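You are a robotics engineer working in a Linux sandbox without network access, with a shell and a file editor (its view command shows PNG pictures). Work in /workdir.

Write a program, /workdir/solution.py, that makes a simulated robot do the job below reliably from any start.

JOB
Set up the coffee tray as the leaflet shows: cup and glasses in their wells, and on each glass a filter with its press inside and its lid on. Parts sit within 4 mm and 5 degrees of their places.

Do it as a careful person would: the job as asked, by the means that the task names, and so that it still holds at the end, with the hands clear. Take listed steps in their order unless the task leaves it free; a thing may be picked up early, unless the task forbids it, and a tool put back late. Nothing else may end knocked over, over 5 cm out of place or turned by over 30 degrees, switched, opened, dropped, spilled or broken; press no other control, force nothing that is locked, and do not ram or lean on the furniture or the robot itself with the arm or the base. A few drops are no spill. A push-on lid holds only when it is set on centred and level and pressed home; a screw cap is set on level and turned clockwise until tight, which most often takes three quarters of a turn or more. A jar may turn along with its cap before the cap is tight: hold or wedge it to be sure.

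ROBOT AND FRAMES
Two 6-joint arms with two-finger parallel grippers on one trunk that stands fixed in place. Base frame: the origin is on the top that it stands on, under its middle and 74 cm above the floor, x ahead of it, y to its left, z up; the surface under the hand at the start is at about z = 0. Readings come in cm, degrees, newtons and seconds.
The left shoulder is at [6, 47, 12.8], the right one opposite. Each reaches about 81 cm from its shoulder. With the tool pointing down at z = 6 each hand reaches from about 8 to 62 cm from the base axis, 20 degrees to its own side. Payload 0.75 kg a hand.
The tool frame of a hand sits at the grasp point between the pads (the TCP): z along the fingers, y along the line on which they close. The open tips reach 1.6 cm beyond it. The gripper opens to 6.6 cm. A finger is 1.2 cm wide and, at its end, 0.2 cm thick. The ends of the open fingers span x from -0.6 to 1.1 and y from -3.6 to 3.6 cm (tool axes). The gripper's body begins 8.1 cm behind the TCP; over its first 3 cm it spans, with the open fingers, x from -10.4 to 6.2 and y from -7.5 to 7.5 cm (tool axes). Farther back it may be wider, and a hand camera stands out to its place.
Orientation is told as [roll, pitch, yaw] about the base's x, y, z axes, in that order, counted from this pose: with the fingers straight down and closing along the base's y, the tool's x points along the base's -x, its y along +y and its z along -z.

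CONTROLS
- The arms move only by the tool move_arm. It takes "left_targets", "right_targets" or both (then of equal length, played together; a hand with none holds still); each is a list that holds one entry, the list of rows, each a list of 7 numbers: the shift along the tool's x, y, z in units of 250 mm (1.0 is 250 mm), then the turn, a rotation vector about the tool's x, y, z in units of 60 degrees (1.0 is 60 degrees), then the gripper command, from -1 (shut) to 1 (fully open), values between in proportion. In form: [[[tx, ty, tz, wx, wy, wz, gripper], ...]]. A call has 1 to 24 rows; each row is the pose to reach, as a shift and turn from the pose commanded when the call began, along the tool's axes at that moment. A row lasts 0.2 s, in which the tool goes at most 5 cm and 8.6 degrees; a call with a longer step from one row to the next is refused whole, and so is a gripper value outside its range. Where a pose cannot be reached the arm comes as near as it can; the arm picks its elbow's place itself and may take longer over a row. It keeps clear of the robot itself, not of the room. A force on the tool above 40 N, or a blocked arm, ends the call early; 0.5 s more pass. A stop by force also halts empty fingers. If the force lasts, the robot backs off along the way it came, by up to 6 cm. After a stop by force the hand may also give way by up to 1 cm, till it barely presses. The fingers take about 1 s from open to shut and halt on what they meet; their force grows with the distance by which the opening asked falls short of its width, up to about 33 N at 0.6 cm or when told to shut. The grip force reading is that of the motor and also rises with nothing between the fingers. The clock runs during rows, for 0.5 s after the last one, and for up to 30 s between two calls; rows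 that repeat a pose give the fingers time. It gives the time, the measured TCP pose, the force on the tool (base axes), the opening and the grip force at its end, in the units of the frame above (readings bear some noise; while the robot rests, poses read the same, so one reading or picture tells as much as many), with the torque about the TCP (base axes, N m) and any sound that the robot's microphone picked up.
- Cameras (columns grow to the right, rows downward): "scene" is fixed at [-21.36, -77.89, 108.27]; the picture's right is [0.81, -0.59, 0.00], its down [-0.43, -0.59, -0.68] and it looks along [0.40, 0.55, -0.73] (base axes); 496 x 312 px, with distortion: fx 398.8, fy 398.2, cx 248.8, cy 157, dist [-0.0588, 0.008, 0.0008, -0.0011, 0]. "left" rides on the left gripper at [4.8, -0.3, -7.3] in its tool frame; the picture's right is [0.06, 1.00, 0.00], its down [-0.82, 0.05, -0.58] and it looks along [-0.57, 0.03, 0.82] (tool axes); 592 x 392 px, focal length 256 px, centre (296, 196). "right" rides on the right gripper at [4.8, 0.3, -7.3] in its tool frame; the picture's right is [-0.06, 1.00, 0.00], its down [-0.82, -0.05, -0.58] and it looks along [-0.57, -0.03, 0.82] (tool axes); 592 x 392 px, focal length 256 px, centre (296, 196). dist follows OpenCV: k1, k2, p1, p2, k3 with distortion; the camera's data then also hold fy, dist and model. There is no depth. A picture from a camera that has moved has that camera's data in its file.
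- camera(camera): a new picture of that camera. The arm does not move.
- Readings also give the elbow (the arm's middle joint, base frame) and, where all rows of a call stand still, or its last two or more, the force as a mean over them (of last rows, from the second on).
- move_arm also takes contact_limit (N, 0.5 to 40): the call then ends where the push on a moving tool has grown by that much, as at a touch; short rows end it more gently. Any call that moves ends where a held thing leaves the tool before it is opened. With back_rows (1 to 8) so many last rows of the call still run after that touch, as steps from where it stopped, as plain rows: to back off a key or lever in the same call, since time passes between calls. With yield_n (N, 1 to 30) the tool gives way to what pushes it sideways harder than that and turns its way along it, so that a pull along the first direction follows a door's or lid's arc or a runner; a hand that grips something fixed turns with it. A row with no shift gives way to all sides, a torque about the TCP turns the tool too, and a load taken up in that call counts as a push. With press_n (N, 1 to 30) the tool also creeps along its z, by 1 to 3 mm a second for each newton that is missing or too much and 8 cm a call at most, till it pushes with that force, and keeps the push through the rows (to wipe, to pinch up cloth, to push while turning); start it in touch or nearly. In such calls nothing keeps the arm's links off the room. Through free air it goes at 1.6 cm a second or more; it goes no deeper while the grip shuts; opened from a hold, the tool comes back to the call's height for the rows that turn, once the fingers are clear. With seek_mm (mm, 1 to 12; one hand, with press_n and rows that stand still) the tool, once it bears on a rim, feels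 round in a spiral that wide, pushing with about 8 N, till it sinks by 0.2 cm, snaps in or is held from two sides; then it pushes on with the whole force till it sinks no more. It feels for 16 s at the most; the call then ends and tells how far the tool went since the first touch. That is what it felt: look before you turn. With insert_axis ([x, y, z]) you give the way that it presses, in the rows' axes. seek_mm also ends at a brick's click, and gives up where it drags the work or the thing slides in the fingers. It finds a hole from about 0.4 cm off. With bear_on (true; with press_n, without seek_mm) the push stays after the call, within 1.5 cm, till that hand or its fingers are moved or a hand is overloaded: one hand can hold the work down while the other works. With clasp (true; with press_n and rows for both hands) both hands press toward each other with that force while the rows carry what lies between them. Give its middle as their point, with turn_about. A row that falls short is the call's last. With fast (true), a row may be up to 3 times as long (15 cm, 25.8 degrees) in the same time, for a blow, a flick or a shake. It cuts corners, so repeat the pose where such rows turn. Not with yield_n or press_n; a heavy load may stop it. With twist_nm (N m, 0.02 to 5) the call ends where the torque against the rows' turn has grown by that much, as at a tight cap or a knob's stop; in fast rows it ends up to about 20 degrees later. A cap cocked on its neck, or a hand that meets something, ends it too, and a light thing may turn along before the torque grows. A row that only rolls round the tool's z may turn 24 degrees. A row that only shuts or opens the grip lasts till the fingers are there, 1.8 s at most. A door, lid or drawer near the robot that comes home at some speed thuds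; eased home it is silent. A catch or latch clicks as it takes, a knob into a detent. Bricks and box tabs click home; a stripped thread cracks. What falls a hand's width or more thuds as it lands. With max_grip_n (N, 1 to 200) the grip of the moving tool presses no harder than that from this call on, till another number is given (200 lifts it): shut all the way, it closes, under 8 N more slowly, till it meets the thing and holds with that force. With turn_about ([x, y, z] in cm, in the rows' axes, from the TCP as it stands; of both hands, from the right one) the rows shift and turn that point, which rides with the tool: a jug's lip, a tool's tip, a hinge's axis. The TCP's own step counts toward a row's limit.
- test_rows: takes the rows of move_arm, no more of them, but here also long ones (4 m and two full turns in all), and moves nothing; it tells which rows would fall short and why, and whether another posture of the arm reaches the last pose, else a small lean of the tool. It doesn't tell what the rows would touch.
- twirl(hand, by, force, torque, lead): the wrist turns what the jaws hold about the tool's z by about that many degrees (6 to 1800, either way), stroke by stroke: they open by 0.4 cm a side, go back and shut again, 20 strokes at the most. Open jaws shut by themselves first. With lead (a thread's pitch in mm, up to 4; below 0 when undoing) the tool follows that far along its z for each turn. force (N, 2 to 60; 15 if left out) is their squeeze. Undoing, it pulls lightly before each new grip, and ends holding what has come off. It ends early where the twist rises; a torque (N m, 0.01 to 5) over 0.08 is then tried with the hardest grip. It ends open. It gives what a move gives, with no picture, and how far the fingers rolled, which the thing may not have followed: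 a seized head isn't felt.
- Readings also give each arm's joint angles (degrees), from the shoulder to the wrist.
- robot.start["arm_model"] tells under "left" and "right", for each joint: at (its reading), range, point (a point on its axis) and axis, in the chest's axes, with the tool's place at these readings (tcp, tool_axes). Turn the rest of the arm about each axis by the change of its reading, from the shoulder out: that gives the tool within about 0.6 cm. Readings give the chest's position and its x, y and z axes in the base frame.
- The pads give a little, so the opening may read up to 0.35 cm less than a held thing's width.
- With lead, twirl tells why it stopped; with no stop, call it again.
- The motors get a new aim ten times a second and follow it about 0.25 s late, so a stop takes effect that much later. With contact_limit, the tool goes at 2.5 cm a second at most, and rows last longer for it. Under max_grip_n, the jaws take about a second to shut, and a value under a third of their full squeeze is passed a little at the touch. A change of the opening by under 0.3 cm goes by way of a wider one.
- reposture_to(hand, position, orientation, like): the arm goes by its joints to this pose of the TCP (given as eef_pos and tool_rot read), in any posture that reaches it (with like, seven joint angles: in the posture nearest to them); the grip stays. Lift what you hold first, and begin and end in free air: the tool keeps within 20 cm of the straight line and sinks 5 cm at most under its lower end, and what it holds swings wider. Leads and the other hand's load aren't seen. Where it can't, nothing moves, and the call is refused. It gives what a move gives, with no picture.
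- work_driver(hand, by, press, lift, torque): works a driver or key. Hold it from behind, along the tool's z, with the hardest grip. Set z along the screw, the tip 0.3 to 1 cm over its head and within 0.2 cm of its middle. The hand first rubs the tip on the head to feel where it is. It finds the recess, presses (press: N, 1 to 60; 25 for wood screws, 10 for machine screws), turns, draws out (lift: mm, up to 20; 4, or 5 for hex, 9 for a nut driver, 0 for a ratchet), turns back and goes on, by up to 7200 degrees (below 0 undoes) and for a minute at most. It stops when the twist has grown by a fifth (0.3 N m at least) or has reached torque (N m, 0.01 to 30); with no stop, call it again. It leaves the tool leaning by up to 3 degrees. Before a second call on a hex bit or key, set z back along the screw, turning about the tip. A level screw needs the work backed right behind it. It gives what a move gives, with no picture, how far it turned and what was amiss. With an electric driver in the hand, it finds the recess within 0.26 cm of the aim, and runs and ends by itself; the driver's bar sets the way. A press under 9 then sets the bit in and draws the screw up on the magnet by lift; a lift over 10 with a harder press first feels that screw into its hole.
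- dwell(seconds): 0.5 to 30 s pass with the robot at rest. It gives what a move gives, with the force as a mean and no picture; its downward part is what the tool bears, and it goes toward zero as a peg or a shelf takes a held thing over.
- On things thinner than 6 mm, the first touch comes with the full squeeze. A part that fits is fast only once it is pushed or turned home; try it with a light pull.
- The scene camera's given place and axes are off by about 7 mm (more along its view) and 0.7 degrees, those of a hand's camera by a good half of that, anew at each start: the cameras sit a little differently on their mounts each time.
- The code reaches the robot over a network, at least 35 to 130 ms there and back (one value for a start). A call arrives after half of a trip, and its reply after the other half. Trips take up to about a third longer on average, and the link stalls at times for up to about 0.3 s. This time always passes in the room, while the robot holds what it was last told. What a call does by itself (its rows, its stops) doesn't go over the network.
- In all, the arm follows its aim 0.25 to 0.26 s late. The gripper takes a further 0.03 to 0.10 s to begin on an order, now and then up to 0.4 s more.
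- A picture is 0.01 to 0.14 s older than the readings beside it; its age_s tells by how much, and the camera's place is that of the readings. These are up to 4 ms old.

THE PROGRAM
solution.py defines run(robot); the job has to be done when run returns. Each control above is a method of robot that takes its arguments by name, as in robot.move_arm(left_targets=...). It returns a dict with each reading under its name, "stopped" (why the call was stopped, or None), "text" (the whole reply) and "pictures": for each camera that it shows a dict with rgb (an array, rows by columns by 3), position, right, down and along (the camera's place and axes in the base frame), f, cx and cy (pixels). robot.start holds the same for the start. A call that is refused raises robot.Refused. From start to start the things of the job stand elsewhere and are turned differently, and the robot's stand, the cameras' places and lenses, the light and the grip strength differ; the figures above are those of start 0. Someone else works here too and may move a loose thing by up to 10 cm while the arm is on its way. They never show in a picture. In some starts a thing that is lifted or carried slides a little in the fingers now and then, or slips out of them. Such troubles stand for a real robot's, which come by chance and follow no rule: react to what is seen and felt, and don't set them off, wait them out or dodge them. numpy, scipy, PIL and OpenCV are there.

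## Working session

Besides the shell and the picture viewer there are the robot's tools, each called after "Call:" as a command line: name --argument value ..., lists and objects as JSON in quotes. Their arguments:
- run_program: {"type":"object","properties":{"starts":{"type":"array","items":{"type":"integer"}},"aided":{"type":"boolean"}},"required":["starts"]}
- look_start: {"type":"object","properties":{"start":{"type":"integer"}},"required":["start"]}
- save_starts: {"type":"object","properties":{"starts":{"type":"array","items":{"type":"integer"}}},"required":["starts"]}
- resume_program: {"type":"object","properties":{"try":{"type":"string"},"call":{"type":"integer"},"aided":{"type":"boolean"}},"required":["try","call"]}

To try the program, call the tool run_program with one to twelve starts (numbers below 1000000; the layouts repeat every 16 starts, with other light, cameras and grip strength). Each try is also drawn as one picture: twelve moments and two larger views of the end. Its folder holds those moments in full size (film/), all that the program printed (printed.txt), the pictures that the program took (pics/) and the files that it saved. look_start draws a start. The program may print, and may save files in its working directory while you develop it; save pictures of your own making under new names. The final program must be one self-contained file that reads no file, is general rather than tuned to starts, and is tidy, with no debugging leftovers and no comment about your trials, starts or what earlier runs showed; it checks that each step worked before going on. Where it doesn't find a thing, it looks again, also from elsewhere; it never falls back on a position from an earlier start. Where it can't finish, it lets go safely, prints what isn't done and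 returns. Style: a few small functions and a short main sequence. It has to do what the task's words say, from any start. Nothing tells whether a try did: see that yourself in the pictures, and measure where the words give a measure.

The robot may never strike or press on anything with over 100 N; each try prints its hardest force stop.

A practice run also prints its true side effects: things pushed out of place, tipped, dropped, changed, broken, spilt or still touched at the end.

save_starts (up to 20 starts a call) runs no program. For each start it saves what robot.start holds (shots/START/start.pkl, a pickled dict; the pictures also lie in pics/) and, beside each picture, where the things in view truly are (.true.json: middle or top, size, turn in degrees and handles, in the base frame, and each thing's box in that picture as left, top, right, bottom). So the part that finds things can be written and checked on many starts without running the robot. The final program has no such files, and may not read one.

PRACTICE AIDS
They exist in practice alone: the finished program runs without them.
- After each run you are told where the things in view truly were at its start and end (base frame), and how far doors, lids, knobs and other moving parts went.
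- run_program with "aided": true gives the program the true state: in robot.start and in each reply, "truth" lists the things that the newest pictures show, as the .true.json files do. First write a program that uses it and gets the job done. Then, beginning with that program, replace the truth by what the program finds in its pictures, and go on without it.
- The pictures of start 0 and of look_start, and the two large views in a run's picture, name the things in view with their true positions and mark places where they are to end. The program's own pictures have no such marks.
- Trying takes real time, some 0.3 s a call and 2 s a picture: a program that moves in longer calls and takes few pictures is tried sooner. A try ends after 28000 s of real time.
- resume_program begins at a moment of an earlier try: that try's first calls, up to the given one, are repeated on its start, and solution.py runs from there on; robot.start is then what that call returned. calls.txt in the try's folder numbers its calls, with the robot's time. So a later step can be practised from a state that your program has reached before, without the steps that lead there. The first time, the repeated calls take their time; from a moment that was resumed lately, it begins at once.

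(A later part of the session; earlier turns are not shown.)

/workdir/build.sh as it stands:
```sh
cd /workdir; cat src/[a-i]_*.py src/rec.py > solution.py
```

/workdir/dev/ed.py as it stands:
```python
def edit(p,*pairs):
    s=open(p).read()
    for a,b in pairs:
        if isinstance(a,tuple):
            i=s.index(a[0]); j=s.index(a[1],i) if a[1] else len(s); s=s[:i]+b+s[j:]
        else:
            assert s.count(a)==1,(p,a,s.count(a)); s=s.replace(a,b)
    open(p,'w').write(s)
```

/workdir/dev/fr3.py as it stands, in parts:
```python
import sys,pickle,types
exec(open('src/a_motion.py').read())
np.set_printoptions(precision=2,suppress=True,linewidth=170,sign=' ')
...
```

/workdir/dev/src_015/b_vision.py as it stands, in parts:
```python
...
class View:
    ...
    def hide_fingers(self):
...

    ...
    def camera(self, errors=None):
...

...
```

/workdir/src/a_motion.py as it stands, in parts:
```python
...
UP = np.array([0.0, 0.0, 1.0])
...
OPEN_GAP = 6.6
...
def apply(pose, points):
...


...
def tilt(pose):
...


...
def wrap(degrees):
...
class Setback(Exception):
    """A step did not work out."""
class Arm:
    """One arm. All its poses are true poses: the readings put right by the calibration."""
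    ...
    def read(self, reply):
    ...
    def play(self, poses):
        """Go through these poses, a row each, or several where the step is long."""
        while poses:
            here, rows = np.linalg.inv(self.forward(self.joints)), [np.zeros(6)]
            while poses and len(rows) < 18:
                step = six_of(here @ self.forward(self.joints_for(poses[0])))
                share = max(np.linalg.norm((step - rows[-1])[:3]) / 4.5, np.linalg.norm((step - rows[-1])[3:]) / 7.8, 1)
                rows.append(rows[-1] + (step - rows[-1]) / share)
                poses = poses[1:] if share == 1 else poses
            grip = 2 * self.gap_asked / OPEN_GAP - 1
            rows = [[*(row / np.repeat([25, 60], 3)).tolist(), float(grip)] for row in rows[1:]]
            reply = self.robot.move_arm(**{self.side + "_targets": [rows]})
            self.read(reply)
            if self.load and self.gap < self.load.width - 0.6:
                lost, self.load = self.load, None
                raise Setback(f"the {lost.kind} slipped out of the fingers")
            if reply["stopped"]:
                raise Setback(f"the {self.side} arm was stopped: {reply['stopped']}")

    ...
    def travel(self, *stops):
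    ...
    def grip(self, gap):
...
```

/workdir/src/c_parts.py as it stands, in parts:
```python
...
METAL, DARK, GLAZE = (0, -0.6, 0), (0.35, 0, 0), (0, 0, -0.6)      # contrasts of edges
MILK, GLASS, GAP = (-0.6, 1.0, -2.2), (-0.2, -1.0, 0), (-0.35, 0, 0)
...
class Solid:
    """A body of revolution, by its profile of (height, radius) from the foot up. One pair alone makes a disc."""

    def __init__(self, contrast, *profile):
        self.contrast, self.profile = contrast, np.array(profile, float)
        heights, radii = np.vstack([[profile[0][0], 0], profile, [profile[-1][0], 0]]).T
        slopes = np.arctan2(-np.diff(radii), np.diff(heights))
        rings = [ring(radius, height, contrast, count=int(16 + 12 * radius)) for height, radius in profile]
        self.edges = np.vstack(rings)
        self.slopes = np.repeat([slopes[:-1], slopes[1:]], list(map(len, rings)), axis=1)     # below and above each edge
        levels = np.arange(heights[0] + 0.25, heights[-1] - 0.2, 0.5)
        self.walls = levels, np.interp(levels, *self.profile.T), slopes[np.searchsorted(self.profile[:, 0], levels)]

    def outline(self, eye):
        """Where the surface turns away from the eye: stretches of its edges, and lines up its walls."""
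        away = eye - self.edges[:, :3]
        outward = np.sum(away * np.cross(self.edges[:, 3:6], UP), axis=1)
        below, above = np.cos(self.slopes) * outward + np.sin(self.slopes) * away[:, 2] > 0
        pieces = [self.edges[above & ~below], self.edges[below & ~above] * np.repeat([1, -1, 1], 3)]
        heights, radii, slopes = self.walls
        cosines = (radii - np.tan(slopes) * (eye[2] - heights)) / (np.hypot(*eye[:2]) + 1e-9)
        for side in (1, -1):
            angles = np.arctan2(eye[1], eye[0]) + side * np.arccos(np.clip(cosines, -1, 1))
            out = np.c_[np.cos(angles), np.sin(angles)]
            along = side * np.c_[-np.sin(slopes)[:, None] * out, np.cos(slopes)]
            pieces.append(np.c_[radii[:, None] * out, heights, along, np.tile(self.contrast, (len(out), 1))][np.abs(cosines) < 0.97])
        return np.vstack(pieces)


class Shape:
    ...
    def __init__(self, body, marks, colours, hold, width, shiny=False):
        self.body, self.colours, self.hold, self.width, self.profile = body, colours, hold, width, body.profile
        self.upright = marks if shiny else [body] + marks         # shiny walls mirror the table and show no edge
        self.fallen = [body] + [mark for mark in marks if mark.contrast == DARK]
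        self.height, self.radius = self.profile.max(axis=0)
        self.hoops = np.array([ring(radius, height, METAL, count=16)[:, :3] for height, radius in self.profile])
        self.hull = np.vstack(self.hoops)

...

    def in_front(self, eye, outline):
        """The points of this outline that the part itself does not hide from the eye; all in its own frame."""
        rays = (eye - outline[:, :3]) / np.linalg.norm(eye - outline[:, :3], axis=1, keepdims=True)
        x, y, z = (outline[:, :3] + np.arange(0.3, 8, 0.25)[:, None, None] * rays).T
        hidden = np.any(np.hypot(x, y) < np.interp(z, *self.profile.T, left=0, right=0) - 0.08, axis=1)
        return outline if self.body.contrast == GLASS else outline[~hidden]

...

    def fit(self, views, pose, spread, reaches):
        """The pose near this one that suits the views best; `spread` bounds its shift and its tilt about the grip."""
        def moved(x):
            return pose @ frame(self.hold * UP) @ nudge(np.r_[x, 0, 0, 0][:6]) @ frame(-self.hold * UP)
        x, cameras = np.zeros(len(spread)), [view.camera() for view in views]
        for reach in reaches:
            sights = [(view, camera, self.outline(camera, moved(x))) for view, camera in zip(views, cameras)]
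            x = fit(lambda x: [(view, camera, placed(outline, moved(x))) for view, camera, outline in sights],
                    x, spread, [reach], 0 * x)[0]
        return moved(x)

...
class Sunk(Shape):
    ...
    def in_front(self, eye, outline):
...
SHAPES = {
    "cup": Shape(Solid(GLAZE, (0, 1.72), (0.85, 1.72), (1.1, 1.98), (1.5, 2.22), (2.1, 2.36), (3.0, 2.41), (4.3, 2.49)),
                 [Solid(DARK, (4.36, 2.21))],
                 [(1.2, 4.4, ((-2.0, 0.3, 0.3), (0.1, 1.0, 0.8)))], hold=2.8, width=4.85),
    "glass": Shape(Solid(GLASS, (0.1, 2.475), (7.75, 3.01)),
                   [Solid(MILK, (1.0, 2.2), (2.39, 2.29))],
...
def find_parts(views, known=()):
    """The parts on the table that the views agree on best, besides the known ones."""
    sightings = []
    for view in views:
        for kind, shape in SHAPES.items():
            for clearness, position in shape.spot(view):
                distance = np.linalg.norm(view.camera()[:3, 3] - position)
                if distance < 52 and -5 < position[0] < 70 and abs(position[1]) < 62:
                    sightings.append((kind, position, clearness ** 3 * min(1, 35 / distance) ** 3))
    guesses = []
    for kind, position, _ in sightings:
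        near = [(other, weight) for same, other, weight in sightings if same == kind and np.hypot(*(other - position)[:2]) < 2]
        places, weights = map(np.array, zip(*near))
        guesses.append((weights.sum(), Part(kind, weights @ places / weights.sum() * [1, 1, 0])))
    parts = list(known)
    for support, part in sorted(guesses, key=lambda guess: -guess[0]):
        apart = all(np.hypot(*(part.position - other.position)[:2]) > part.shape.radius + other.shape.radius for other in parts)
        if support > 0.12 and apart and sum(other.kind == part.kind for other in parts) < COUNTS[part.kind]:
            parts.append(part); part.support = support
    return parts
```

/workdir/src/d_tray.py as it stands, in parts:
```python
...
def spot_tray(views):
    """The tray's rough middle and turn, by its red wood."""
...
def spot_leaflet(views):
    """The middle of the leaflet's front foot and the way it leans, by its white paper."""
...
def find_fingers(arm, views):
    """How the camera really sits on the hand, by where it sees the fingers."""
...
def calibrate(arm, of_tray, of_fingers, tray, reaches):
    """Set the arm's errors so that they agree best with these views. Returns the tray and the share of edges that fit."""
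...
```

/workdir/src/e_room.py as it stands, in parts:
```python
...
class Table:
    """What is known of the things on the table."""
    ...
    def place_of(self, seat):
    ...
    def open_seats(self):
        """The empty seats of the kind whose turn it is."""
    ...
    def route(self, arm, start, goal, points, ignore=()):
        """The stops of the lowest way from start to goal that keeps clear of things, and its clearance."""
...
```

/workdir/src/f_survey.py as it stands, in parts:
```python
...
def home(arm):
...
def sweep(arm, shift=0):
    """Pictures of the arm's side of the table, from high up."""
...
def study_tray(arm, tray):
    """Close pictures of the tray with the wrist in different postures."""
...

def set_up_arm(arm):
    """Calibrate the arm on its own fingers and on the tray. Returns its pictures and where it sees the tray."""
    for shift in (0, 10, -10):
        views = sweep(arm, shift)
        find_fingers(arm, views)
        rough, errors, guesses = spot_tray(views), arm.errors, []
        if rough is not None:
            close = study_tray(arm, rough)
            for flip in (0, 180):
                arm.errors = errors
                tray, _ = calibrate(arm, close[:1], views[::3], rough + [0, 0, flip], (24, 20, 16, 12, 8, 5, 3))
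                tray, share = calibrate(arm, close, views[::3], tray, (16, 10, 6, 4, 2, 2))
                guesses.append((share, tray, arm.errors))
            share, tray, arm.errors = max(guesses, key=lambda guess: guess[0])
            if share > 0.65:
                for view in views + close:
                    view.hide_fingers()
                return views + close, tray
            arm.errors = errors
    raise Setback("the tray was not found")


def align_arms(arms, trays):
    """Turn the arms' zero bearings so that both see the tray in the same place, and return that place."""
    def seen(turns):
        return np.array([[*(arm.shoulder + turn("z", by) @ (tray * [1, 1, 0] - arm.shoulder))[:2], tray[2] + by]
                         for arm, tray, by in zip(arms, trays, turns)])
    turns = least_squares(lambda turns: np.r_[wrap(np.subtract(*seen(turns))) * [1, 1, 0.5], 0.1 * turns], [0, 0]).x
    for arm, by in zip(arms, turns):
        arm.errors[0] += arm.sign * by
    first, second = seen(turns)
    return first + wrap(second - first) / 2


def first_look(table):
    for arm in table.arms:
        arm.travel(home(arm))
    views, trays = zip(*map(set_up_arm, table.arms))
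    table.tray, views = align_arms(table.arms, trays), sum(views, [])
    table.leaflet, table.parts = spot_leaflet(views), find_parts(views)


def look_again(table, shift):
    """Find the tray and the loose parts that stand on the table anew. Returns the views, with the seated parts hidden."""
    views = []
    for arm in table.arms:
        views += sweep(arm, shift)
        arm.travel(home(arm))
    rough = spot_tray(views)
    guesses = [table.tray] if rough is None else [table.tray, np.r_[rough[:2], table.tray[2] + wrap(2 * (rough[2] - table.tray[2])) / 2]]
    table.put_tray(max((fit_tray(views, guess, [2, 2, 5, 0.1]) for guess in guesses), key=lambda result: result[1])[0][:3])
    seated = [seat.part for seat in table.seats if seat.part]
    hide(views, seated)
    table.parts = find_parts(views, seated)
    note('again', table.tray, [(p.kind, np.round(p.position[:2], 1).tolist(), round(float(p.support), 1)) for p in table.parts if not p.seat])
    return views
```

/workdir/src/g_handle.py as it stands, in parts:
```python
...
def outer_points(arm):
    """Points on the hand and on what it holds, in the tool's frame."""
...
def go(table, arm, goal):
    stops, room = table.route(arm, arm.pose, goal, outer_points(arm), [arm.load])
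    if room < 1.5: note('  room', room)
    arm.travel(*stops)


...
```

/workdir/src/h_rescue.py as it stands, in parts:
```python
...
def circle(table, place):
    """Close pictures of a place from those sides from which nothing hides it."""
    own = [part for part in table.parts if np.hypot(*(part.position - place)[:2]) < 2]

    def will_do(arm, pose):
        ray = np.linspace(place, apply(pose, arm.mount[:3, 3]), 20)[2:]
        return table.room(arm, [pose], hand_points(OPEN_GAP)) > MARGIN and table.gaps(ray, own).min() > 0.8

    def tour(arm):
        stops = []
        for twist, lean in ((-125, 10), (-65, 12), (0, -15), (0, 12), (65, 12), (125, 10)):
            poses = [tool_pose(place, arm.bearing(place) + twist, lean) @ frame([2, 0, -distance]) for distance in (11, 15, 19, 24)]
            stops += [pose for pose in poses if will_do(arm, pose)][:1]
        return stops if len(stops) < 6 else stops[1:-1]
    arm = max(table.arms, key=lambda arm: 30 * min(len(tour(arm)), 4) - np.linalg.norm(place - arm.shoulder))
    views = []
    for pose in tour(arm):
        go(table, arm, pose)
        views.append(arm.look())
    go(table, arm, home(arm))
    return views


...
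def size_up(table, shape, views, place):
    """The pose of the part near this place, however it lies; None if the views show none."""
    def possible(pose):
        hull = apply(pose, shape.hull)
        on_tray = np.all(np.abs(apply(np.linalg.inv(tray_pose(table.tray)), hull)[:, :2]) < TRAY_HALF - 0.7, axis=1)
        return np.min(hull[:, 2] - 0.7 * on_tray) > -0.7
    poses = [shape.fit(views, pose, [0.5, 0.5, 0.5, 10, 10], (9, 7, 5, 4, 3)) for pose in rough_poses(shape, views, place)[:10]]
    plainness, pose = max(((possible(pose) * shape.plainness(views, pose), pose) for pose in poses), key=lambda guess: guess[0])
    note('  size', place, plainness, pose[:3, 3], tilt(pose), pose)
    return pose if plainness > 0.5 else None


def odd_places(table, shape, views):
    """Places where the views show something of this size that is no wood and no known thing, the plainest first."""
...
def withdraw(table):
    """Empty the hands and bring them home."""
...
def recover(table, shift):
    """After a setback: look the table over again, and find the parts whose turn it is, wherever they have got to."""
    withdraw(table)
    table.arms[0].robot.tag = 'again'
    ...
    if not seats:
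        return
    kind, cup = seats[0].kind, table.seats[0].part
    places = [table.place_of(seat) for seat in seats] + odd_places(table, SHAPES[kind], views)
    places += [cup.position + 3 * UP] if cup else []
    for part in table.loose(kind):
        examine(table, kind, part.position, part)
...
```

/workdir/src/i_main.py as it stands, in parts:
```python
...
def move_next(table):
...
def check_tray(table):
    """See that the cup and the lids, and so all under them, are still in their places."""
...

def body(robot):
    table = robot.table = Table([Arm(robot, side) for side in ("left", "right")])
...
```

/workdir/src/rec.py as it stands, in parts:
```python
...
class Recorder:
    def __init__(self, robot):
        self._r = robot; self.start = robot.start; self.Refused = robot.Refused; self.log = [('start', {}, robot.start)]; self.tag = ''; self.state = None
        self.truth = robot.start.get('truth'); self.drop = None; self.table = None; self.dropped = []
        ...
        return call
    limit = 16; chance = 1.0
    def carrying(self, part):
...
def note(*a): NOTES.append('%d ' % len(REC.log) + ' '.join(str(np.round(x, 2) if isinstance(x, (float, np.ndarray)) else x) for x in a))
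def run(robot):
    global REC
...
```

View /workdir/v.png

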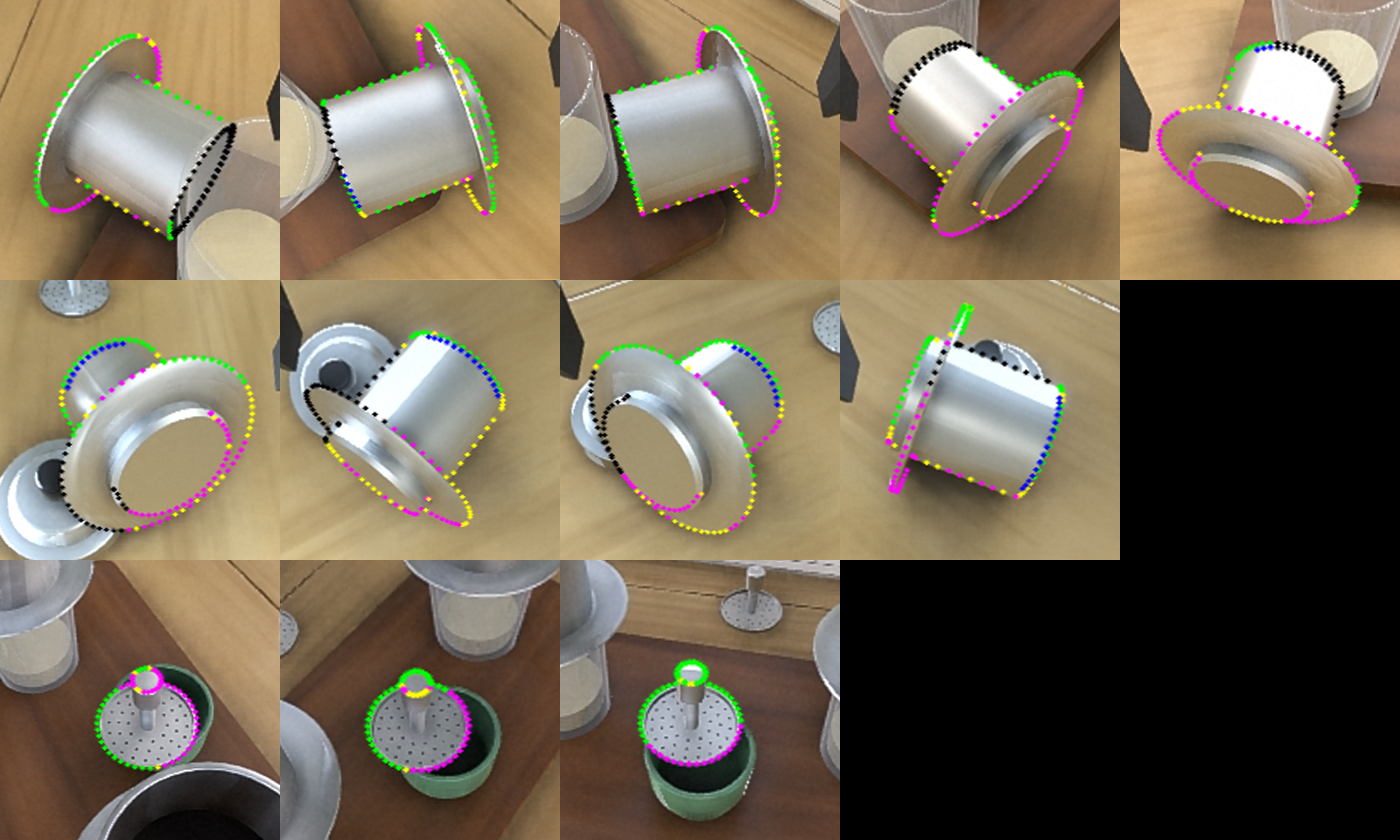

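```bash
cd /workdir; cat > /tmp/e.py <<'E'
exec(open('dev/ed.py').read())
edit('src/c_parts.py',
('''        pieces = [self.edges[above & ~below], self.edges[below & ~above] * np.repeat([1, -1, 1], 3)]
''','''        pieces = [self.edges[above & ~below], self.edges[below & ~above & (len(self.profile) > 1)] * np.repeat([1, -1, 1], 3)]
'''),
('One pair alone makes a disc.','One pair alone makes a disc that faces up.'),
('''        self.fallen = [body] + [mark for mark in marks if mark.contrast == DARK]
''','''        self.dark_marks = [mark for mark in marks if mark.contrast == DARK]
'''),
(('    def in_front(self, eye, outline):\n        """The points','    def fit(self'),'''    def in_front(self, eye, outline, way=1):
        """The points of this outline, in the part's frame, with nothing of the part before them (way -1: behind them)."""
        rays = way * (eye - outline[:, :3]) / np.linalg.norm(eye - outline[:, :3], axis=1, keepdims=True)
        x, y, z = (outline[:, :3] + np.arange(0.3, 8, 0.25)[:, None, None] * rays).T
        hidden = np.any(np.hypot(x, y) < np.interp(z, *self.profile.T, left=0, right=0) - 0.08, axis=1)
        return outline if self.body.contrast == GLASS else outline[~hidden]

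    def outline(self, camera, pose):
        eye, upright = apply(np.linalg.inv(pose), camera[:3, 3]), tilt(pose) < 20
        pieces = [solid.outline(eye) for solid in (self.upright if upright else self.dark_marks)]
        pieces += [] if upright else [self.in_front(eye, self.body.outline(eye), -1)]
        return self.in_front(eye, np.vstack(pieces))

'''),
('''    def in_front(self, eye, outline):
        rays = (eye - outline[:, :3]) / (eye[2]''','''    def in_front(self, eye, outline, way=1):
        rays = (eye - outline[:, :3]) / (eye[2]'''))
E
python3 /tmp/e.py; (python3 dev/t40.py '^016.* t[1-9]' > /tmp/a.txt 2>&1 &  python3 dev/t40.py '^017.*( t[1-9]|press)' > /tmp/b.txt 2>&1; wait); cat /tmp/a.txt /tmp/b.txt;  python3 dev/t41.py 017_11_388 017_12_458 016_1_487
```

```text
016_10_159   glass  n4 true  86 fit  86 plain 0.96 [ 0.24  0.05 -0.04] z 2.7 low -0.10 3s 
016_10_295   filter n4 true  23 fit  23 plain 0.88 [ 0.61  0.07  0.08] z 3.6 low 0.07 4s 
016_1_153    glass  n4 true  11 fit  12 plain 0.74 [-0.2  -0.    0.14] z 5.5 low 1.44 3s 
016_1_487    press  n3 true 116 fit 178 plain 0.34 [ 0.34 -1.11 -1.12] z 3.0 low 0.04 2s   <<<
016_5_382    press  n3 true 116 fit 113 plain 0.70 [-0.12 -0.17  0.03] z 1.4 low -0.03 2s 
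016_6_155    glass  n4 true  86 fit  87 plain 0.98 [-0.12  0.29  0.09] z 2.7 low -0.02 3s 
016_6_423    press  n4 true 128 fit 130 plain 0.93 [-0.17  0.34 -0.03] z 2.4 low 0.75 2s 
016_7_154    glass  n4 true  86 fit  86 plain 0.99 [-0.5   0.23  0.09] z 2.7 low 0.04 3s 
016_7_222    cup    n4 true  13 fit  12 plain 0.88 [-0.47  0.35  0.05] z 3.3 low 0.89 3s 
016_7_427    lid    n2 true  22 fit  21 plain 0.92 [-0.55  0.27  0.09] z 2.6 low 0.08 1s 
017_0_393    filter n4 true  22 fit  22 plain 0.97 [-0.29 -0.84 -0.09] z 3.6 low -0.08 3s 
017_0_578    press  n4 true 116 fit 117 plain 0.62 [-0.25 -0.69 -0.17] z 1.4 low -0.10 2s 
017_11_388   filter n5 true  89 fit  90 plain 0.59 [-0.15  0.41  0.04] z 4.2 low 0.07 5s 
017_12_144   cup    n4 true  72 fit  73 plain 0.80 [ 0.19  0.29  0.03] z 2.3 low 0.02 3s 
017_12_283   glass  n4 true  22 fit  23 plain 0.98 [ 0.06  0.26  0.08] z 4.5 low 0.15 3s 
017_12_458   filter n4 true 108 fit 108 plain 0.50 [-0.06  0.31  0.11] z 3.4 low 0.14 4s 
017_1_1170   lid    n4 true 132 fit 133 plain 0.79 [-0.19  0.07  0.09] z 1.6 low 0.06 4s 
017_1_140    cup    n4 true  72 fit  73 plain 0.87 [-0.07 -0.04  0.01] z 2.3 low 0.00 3s 
017_1_1585   lid    n4 true 133 fit 133 plain 0.81 [-0.22 -0.    0.06] z 1.7 low 0.12 3s 
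017_1_551    press  n2 true   0 fit   1 plain 0.79 [-0.23 -0.07  0.28] z 3.5 low 1.93 1s 
017_1_784    lid    n3 true 133 fit 134 plain 0.59 [-0.22  0.    0.03] z 1.7 low 0.09 3s 
017_1_870    lid    n4 true 133 fit 133 plain 0.71 [-0.25  0.06  0.04] z 1.7 low 0.11 3s 
017_3_1351   lid    n6 true 133 fit 135 plain 0.72 [ 0.34 -0.07 -0.17] z 3.3 low 1.47 4s 
017_3_633    press  n4 true  37 fit  35 plain 0.82 [ 0.25 -0.13  0.3 ] z 2.7 low 0.24 2s 
017_4_338    filter n4 true  11 fit  12 plain 0.86 [-0.4  -0.7  -0.16] z 3.3 low -0.19 3s 
017_4_543    press  n3 true   0 fit  47 plain 0.33 [-0.19  0.18 -0.96] z 15.6 low 11.76 2s   <<<
017_6_522    press  n2 true   0 fit 129 plain 0.59 [ 1.18  1.8  -3.83] z 7.1 low 1.68 1s   <<<
017_6_769    press  n3 true   0 fit   1 plain 0.42 [-0.13  0.38  0.15] z 7.1 low 5.40 2s   <<<
017_7_405    filter n4 true  11 fit  12 plain 0.98 [-0.51 -0.02 -0.11] z 3.3 low -0.12 4s 
017_7_578    press  n4 true 116 fit 115 plain 0.69 [-0.36 -0.08  0.05] z 1.4 low 0.08 3s 
[(np.float64(2.17), 165, 89), (np.float64(2.09), 150, 90), (np.float64(1.06), 330, 91), (np.float64(1.03), 345, 92), (np.float64(0.7), 315, 85), (np.float64(0.65), 135, 89)]
[np.float64(0.67), np.float64(0.63), np.float64(0.58), np.float64(0.16), np.float64(0.14)]
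[(np.float64(1.82), 285, 108), (np.float64(1.79), 300, 108), (np.float64(0.91), 270, 106), (np.float64(0.75), 315, 109), (np.float64(0.71), 330, 106), (np.float64(0.51), 195, 107)]
[np.float64(0.53), np.float64(0.32), np.float64(0.51), np.float64(0.45)]
[(np.float64(0.97), 105, 117), (np.float64(0.85), 120, 115), (np.float64(0.82), 135, 116), (np.float64(0.67), 90, 119), (np.float64(0.42), 75, 117), (np.float64(0.34), 60, 117)]
[np.float64(0.0), np.float64(0.21), np.float64(0.76)]
```

View /workdir/v.png

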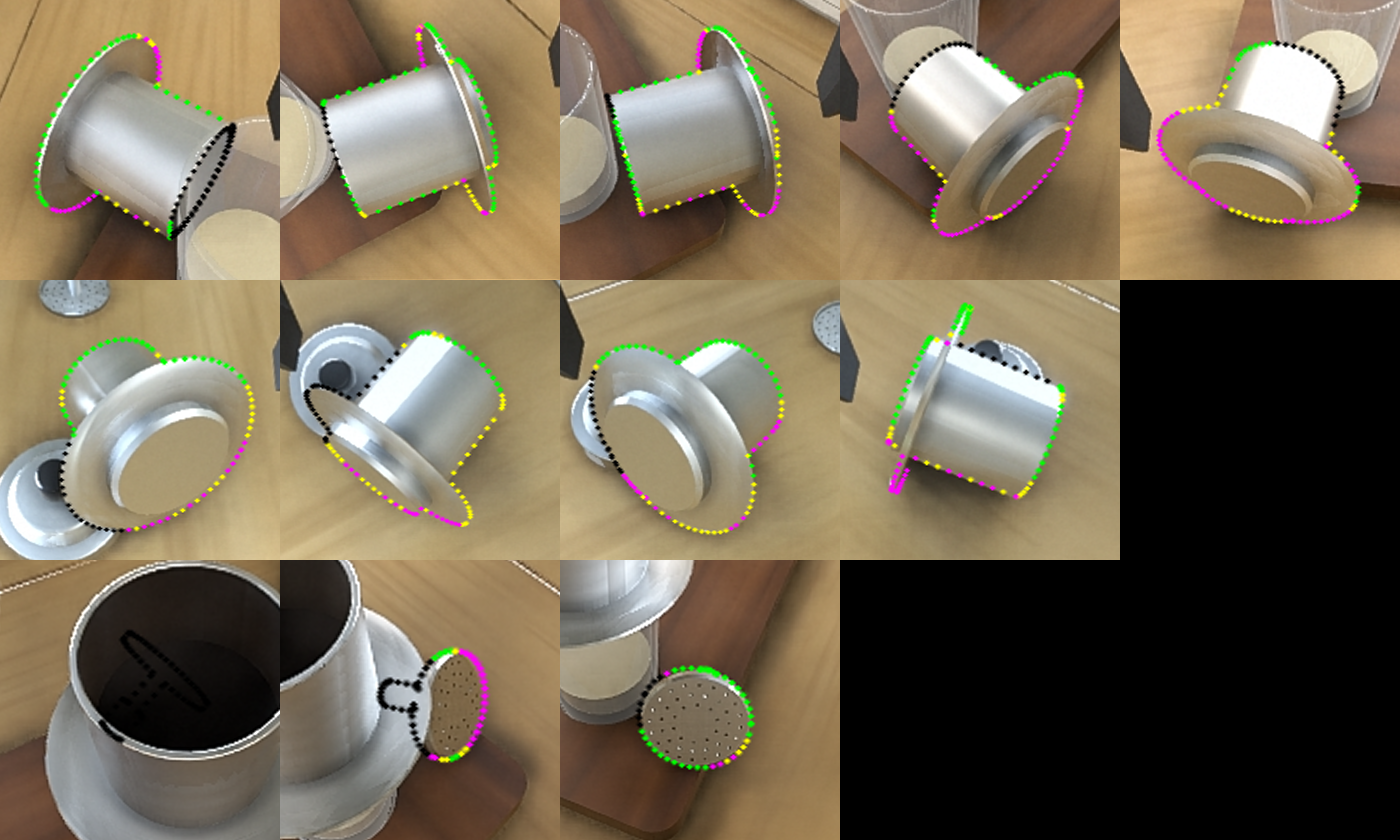

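```bash
cd /workdir; grep -h ' size ' runs/017_*/notes.txt | sed 's/.*\] \([0-9.]*\) \[.*/\1/' | sort -n | uniq -c | awk '{printf "%s:%s ",$2,$1}'; echo
cat > /tmp/e.py <<'E'
exec(open('dev/ed.py').read())
edit('src/f_survey.py',
(('def set_up_arm','def align_arms'),'''def set_up_arm(arm, shift):
    """Calibrate the arm on its own fingers and on the tray. Returns its pictures and where it sees the tray."""
    arm.errors, views = np.zeros(12), sweep(arm, shift)
    find_fingers(arm, views)
    rough, errors, guesses = spot_tray(views), arm.errors, []
    if rough is None:
        raise Setback("the tray was not found")
    close = study_tray(arm, rough)
    for flip in (0, 180):
        arm.errors = errors
        tray, _ = calibrate(arm, close[:1], views[::3], rough + [0, 0, flip], (24, 20, 16, 12, 8, 5, 3))
        tray, share = calibrate(arm, close, views[::3], tray, (16, 10, 6, 4, 2, 2))
        guesses.append((share, tray, arm.errors))
    share, tray, arm.errors = max(guesses, key=lambda guess: guess[0])
    note('calibrated', arm.side, share, tray, arm.errors)
    if share < 0.65:
        arm.errors = errors
        raise Setback("the tray could not be measured")
    for view in views + close:
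        view.hide_fingers()
    return views + close, tray


'''),
(('    for arm, by in zip(arms, turns)','def look_again'),'''    first, second = seen(turns)
    note('aligned', turns, wrap(second - first))
    if np.any(np.abs(wrap(second - first)) > [2.5, 2.5, 10]):
        raise Setback("the arms see the tray in different places")
    for arm, by in zip(arms, turns):
        arm.errors[0] += arm.sign * by
    return first + wrap(second - first) / 2


def sweep_both(table, shift):
    views = []
    for arm in table.arms:
        views += sweep(arm, shift)
        arm.travel(home(arm))
    return views


def first_look(table, shift):
    """Calibrate the arms and find all things; what does not show at once is sought again from elsewhere."""
    for arm in table.arms:
        arm.travel(home(arm))
    views, trays = zip(*[set_up_arm(arm, shift) for arm in table.arms])
    table.tray, views = align_arms(table.arms, trays), sum(views, [])
    table.parts = find_parts(views)
    if len(table.parts) < len(table.seats):
        table.parts = find_parts(views + sweep_both(table, 5 - shift))
    table.leaflet = spot_leaflet(views)
    note('first', table.tray, table.leaflet, [(p.kind, np.round(p.position[:2], 1).tolist()) for p in table.parts])
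    if table.leaflet is None:
        raise Setback("the leaflet was not found")


'''),
('''    views = []
    for arm in table.arms:
        views += sweep(arm, shift)
        arm.travel(home(arm))
    rough = spot_tray(views)
    guesses = [table.tray] if rough is None else [table.tray, np.r_[rough[:2], table.tray[2] + wrap(2 * (rough[2] - table.tray[2])) / 2]]
''','''    views = sweep_both(table, shift)
    rough, guesses = spot_tray(views), [table.tray]
    if rough is not None:
        guesses.append(np.r_[rough[:2], table.tray[2] + wrap(2 * (rough[2] - table.tray[2])) / 2])
'''),
(", round(float(p.support), 1))",")"))
edit('src/c_parts.py',('; part.support = support',''))
edit('src/g_handle.py',("    stops, room = table.route(arm, arm.pose, goal, outer_points(arm), [arm.load])\n    if room < 1.5: note('  room', room)\n    arm.travel(*stops)",
"    note('  room', table.route(arm, arm.pose, goal, outer_points(arm), [arm.load])[1])\n    arm.travel(*table.route(arm, arm.pose, goal, outer_points(arm), [arm.load])[0])"))
edit('src/h_rescue.py',('plainness > 0.5','plainness > 0.42'),
('''    places = [table.place_of(seat) for seat in seats] + odd_places(table, SHAPES[kind], views)
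    places += [cup.position + 3 * UP] if cup else []
''','''    places = [table.place_of(seat) for seat in seats] + ([cup.position + 3 * UP] if cup else [])
    places += odd_places(table, SHAPES[kind], views)
'''))
edit('src/i_main.py',(('def body',''),'''def give_up(table):
    """Let go as safely as can be, and tell what is not done."""
    for _ in range(3 if table.leaflet is not None else 0):
        try:
            withdraw(table)
        except Setback as setback:
            print(setback)
    for arm in table.arms:
        if arm.load:
            arm.load = None
            arm.grip(OPEN_GAP)
    print("Not in place:", ", ".join(seat.kind for seat in table.seats if not seat.part) or "none, but the last check failed")


def run(robot):
    table = Table([Arm(robot, side) for side in ("left", "right")])
    robot.table = table
    for shift in (0, 10, -10) * 5:
        try:
            if table.leaflet is None:
                first_look(table, shift)
                robot.state = [arm.errors for arm in table.arms]
            else:
                recover(table, shift)
            while table.open_seats():
                move_next(table)
            withdraw(table)
            check_tray(table)
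            note('DONE')
            return print("The tray is set.")
        except Setback as setback:
            note('SETBACK', setback)
            print(setback)
    give_up(table)
'''))
edit('src/a_motion.py',('''            reply = self.robot.move_arm(**{self.side + "_targets": [rows]})
''','''            try:
                reply = self.robot.move_arm(**{self.side + "_targets": [rows]})
            except self.robot.Refused as refusal:
                raise Setback(f"the {self.side} arm refused a move: {refusal}")
'''))
edit('src/rec.py',("limit = 16; chance = 1.0","chance = 0.0"),("def run(robot):","body = run\ndef run(robot):"),("self.tag = '';","self.tag = 'survey';"))
E
python3 /tmp/e.py
cat > final.py <<'E'
"""Builds the program without the logging."""
import glob, re, sys
text = ''.join(open(f).read() for f in sorted(glob.glob('/workdir/src/[a-i]_*.py')))
text = re.sub(r'(?m)^ *(note\(|\S*robot\.(tag|table|state) = |\S*robot\.carrying\().*\n', '', text)
open(sys.argv[1], 'w').write(text)
E
python3 final.py /tmp/final.py; wc /tmp/final.py; python3 -m pyflakes /tmp/final.py 2>&1 | head; grep -n 'note(\|\.tag' /tmp/final.py; sh build.sh; python3 -c "import solution"; cat dev/ev.py dev/story.py
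```

```text
0.04:14 0.05:11 0.06:2 0.07:4 0.08:7 0.09:8 0.1:11 0.11:9 0.12:13 0.13:13 0.14:8 0.15:5 0.16:15 0.17:6 0.18:4 0.19:2 0.2:4 0.21:6 0.22:4 0.23:6 0.24:9 0.25:2 0.26:4 0.27:6 0.28:13 0.29:12 0.3:3 0.31:4 0.32:3 0.33:2 0.34:5 0.35:7 0.36:18 0.37:8 0.38:1 0.39:2 0.42:4 0.48:1 0.49:2 0.51:2 0.55:2 0.59:2 0.6:1 0.61:3 0.62:4 0.63:6 0.64:3 0.65:2 0.66:1 0.67:3 0.68:2 0.7:3 0.71:1 0.72:1 0.73:1 0.74:2 0.75:1 0.76:2 0.77:2 0.78:2 0.79:3 0.8:1 0.81:1 0.83:2 0.85:1 0.86:3 0.87:8 0.88:13 0.89:10 0.9:8 0.91:1 0.92:1 0.93:3 0.94:7 0.95:9 0.96:15 0.97:18 0.98:8 
 1367  8438 67741 /tmp/final.py
python3.13: No module named pyflakes
"""judge aided runs from the last truth of every thing"""
import sys,glob,pickle,numpy as np
Z={'green tea cup':.8,'coffee glass':.8,'coffee filter':7.9,'filter press':10.5,'filter lid':13.05}
C={'green tea cup':3.0,'coffee glass':4.7,'coffee filter':10.8,'filter press':12.4,'filter lid':14.7}
def judge(run):
    log=pickle.load(open(run+'/log.pkl','rb')); notes=open(run+'/notes.txt').read().split('\n'); seen={}
    T=[t for l in log if l[0]=='camera' for t in l[2].get('truth',[])]
    tr=[t for t in T if t['name']=='coffee tray']
    if not tr: return 'unaided'
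    tr=tr[-1]; a=np.radians(tr['yaw']); R=np.array([[np.cos(a),-np.sin(a)],[np.sin(a),np.cos(a)]]); W=[tr['centre'][:2]+R@w for w in ((8.5,1),(-8.5,1),(0,-2.8))]
    for t in T:
        if t['name'] in Z and abs(t['centre'][2]-C[t['name']])<1.2:
            d=[np.hypot(*(w-t['centre'][:2])) for w in W]; k=int(np.argmin(d))
            if d[k]<1.5: seen[k,list(Z).index(t['name'])]=(d[k],t['centre'][2]-C[t['name']],t['tilt'])
    return '%d '%len(seen)+' '.join('%s%.1f%s'%('cgfpl'[k[1]],10*v[0],'' if abs(v[1])<.16 and v[2]<2 else '(dz%.1f t%d)'%v[1:]) for k,v in sorted(seen.items()))+' | '+'; '.join(n.replace('SETBACK the','') for n in notes if 'SETBACK' in n or 'Error' in n)[:150]
for pat in sys.argv[1:]:
    for r in sorted(glob.glob('/workdir/runs/%s_*'%pat),key=lambda r:int(r.split('start')[1])): print(r.split('start')[-1],judge(r))
import sys,re
r=sys.argv[1]; a=int(sys.argv[2]) if len(sys.argv)>2 else 0; b=int(sys.argv[3]) if len(sys.argv)>3 else 9999
out=[]
for l in open('/workdir/runs/%s/notes.txt'%r):
    w=l.split()
    if len(w)<2 or not w[0].isdigit() or not a<=int(w[0])<=b: continue
    if w[1] in('drop','SETBACK','stand','put','DONE','Traceback') : out.append(re.sub(r'np\.float64\((-?\d+\.\d)\d*\)',r'\1',' '.join(w)).replace('SETBACK the','!').replace('slipped out of the fingers','out').replace('array','')[:75])
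    if w[1]=='size': m=re.match(r'.*?\] +([\d.]+) \[.*\] +([\d.]+)',l); out.append('size(%s,t%d)'%(m[1],float(m[2])))
print(r,'; '.join(out))
```

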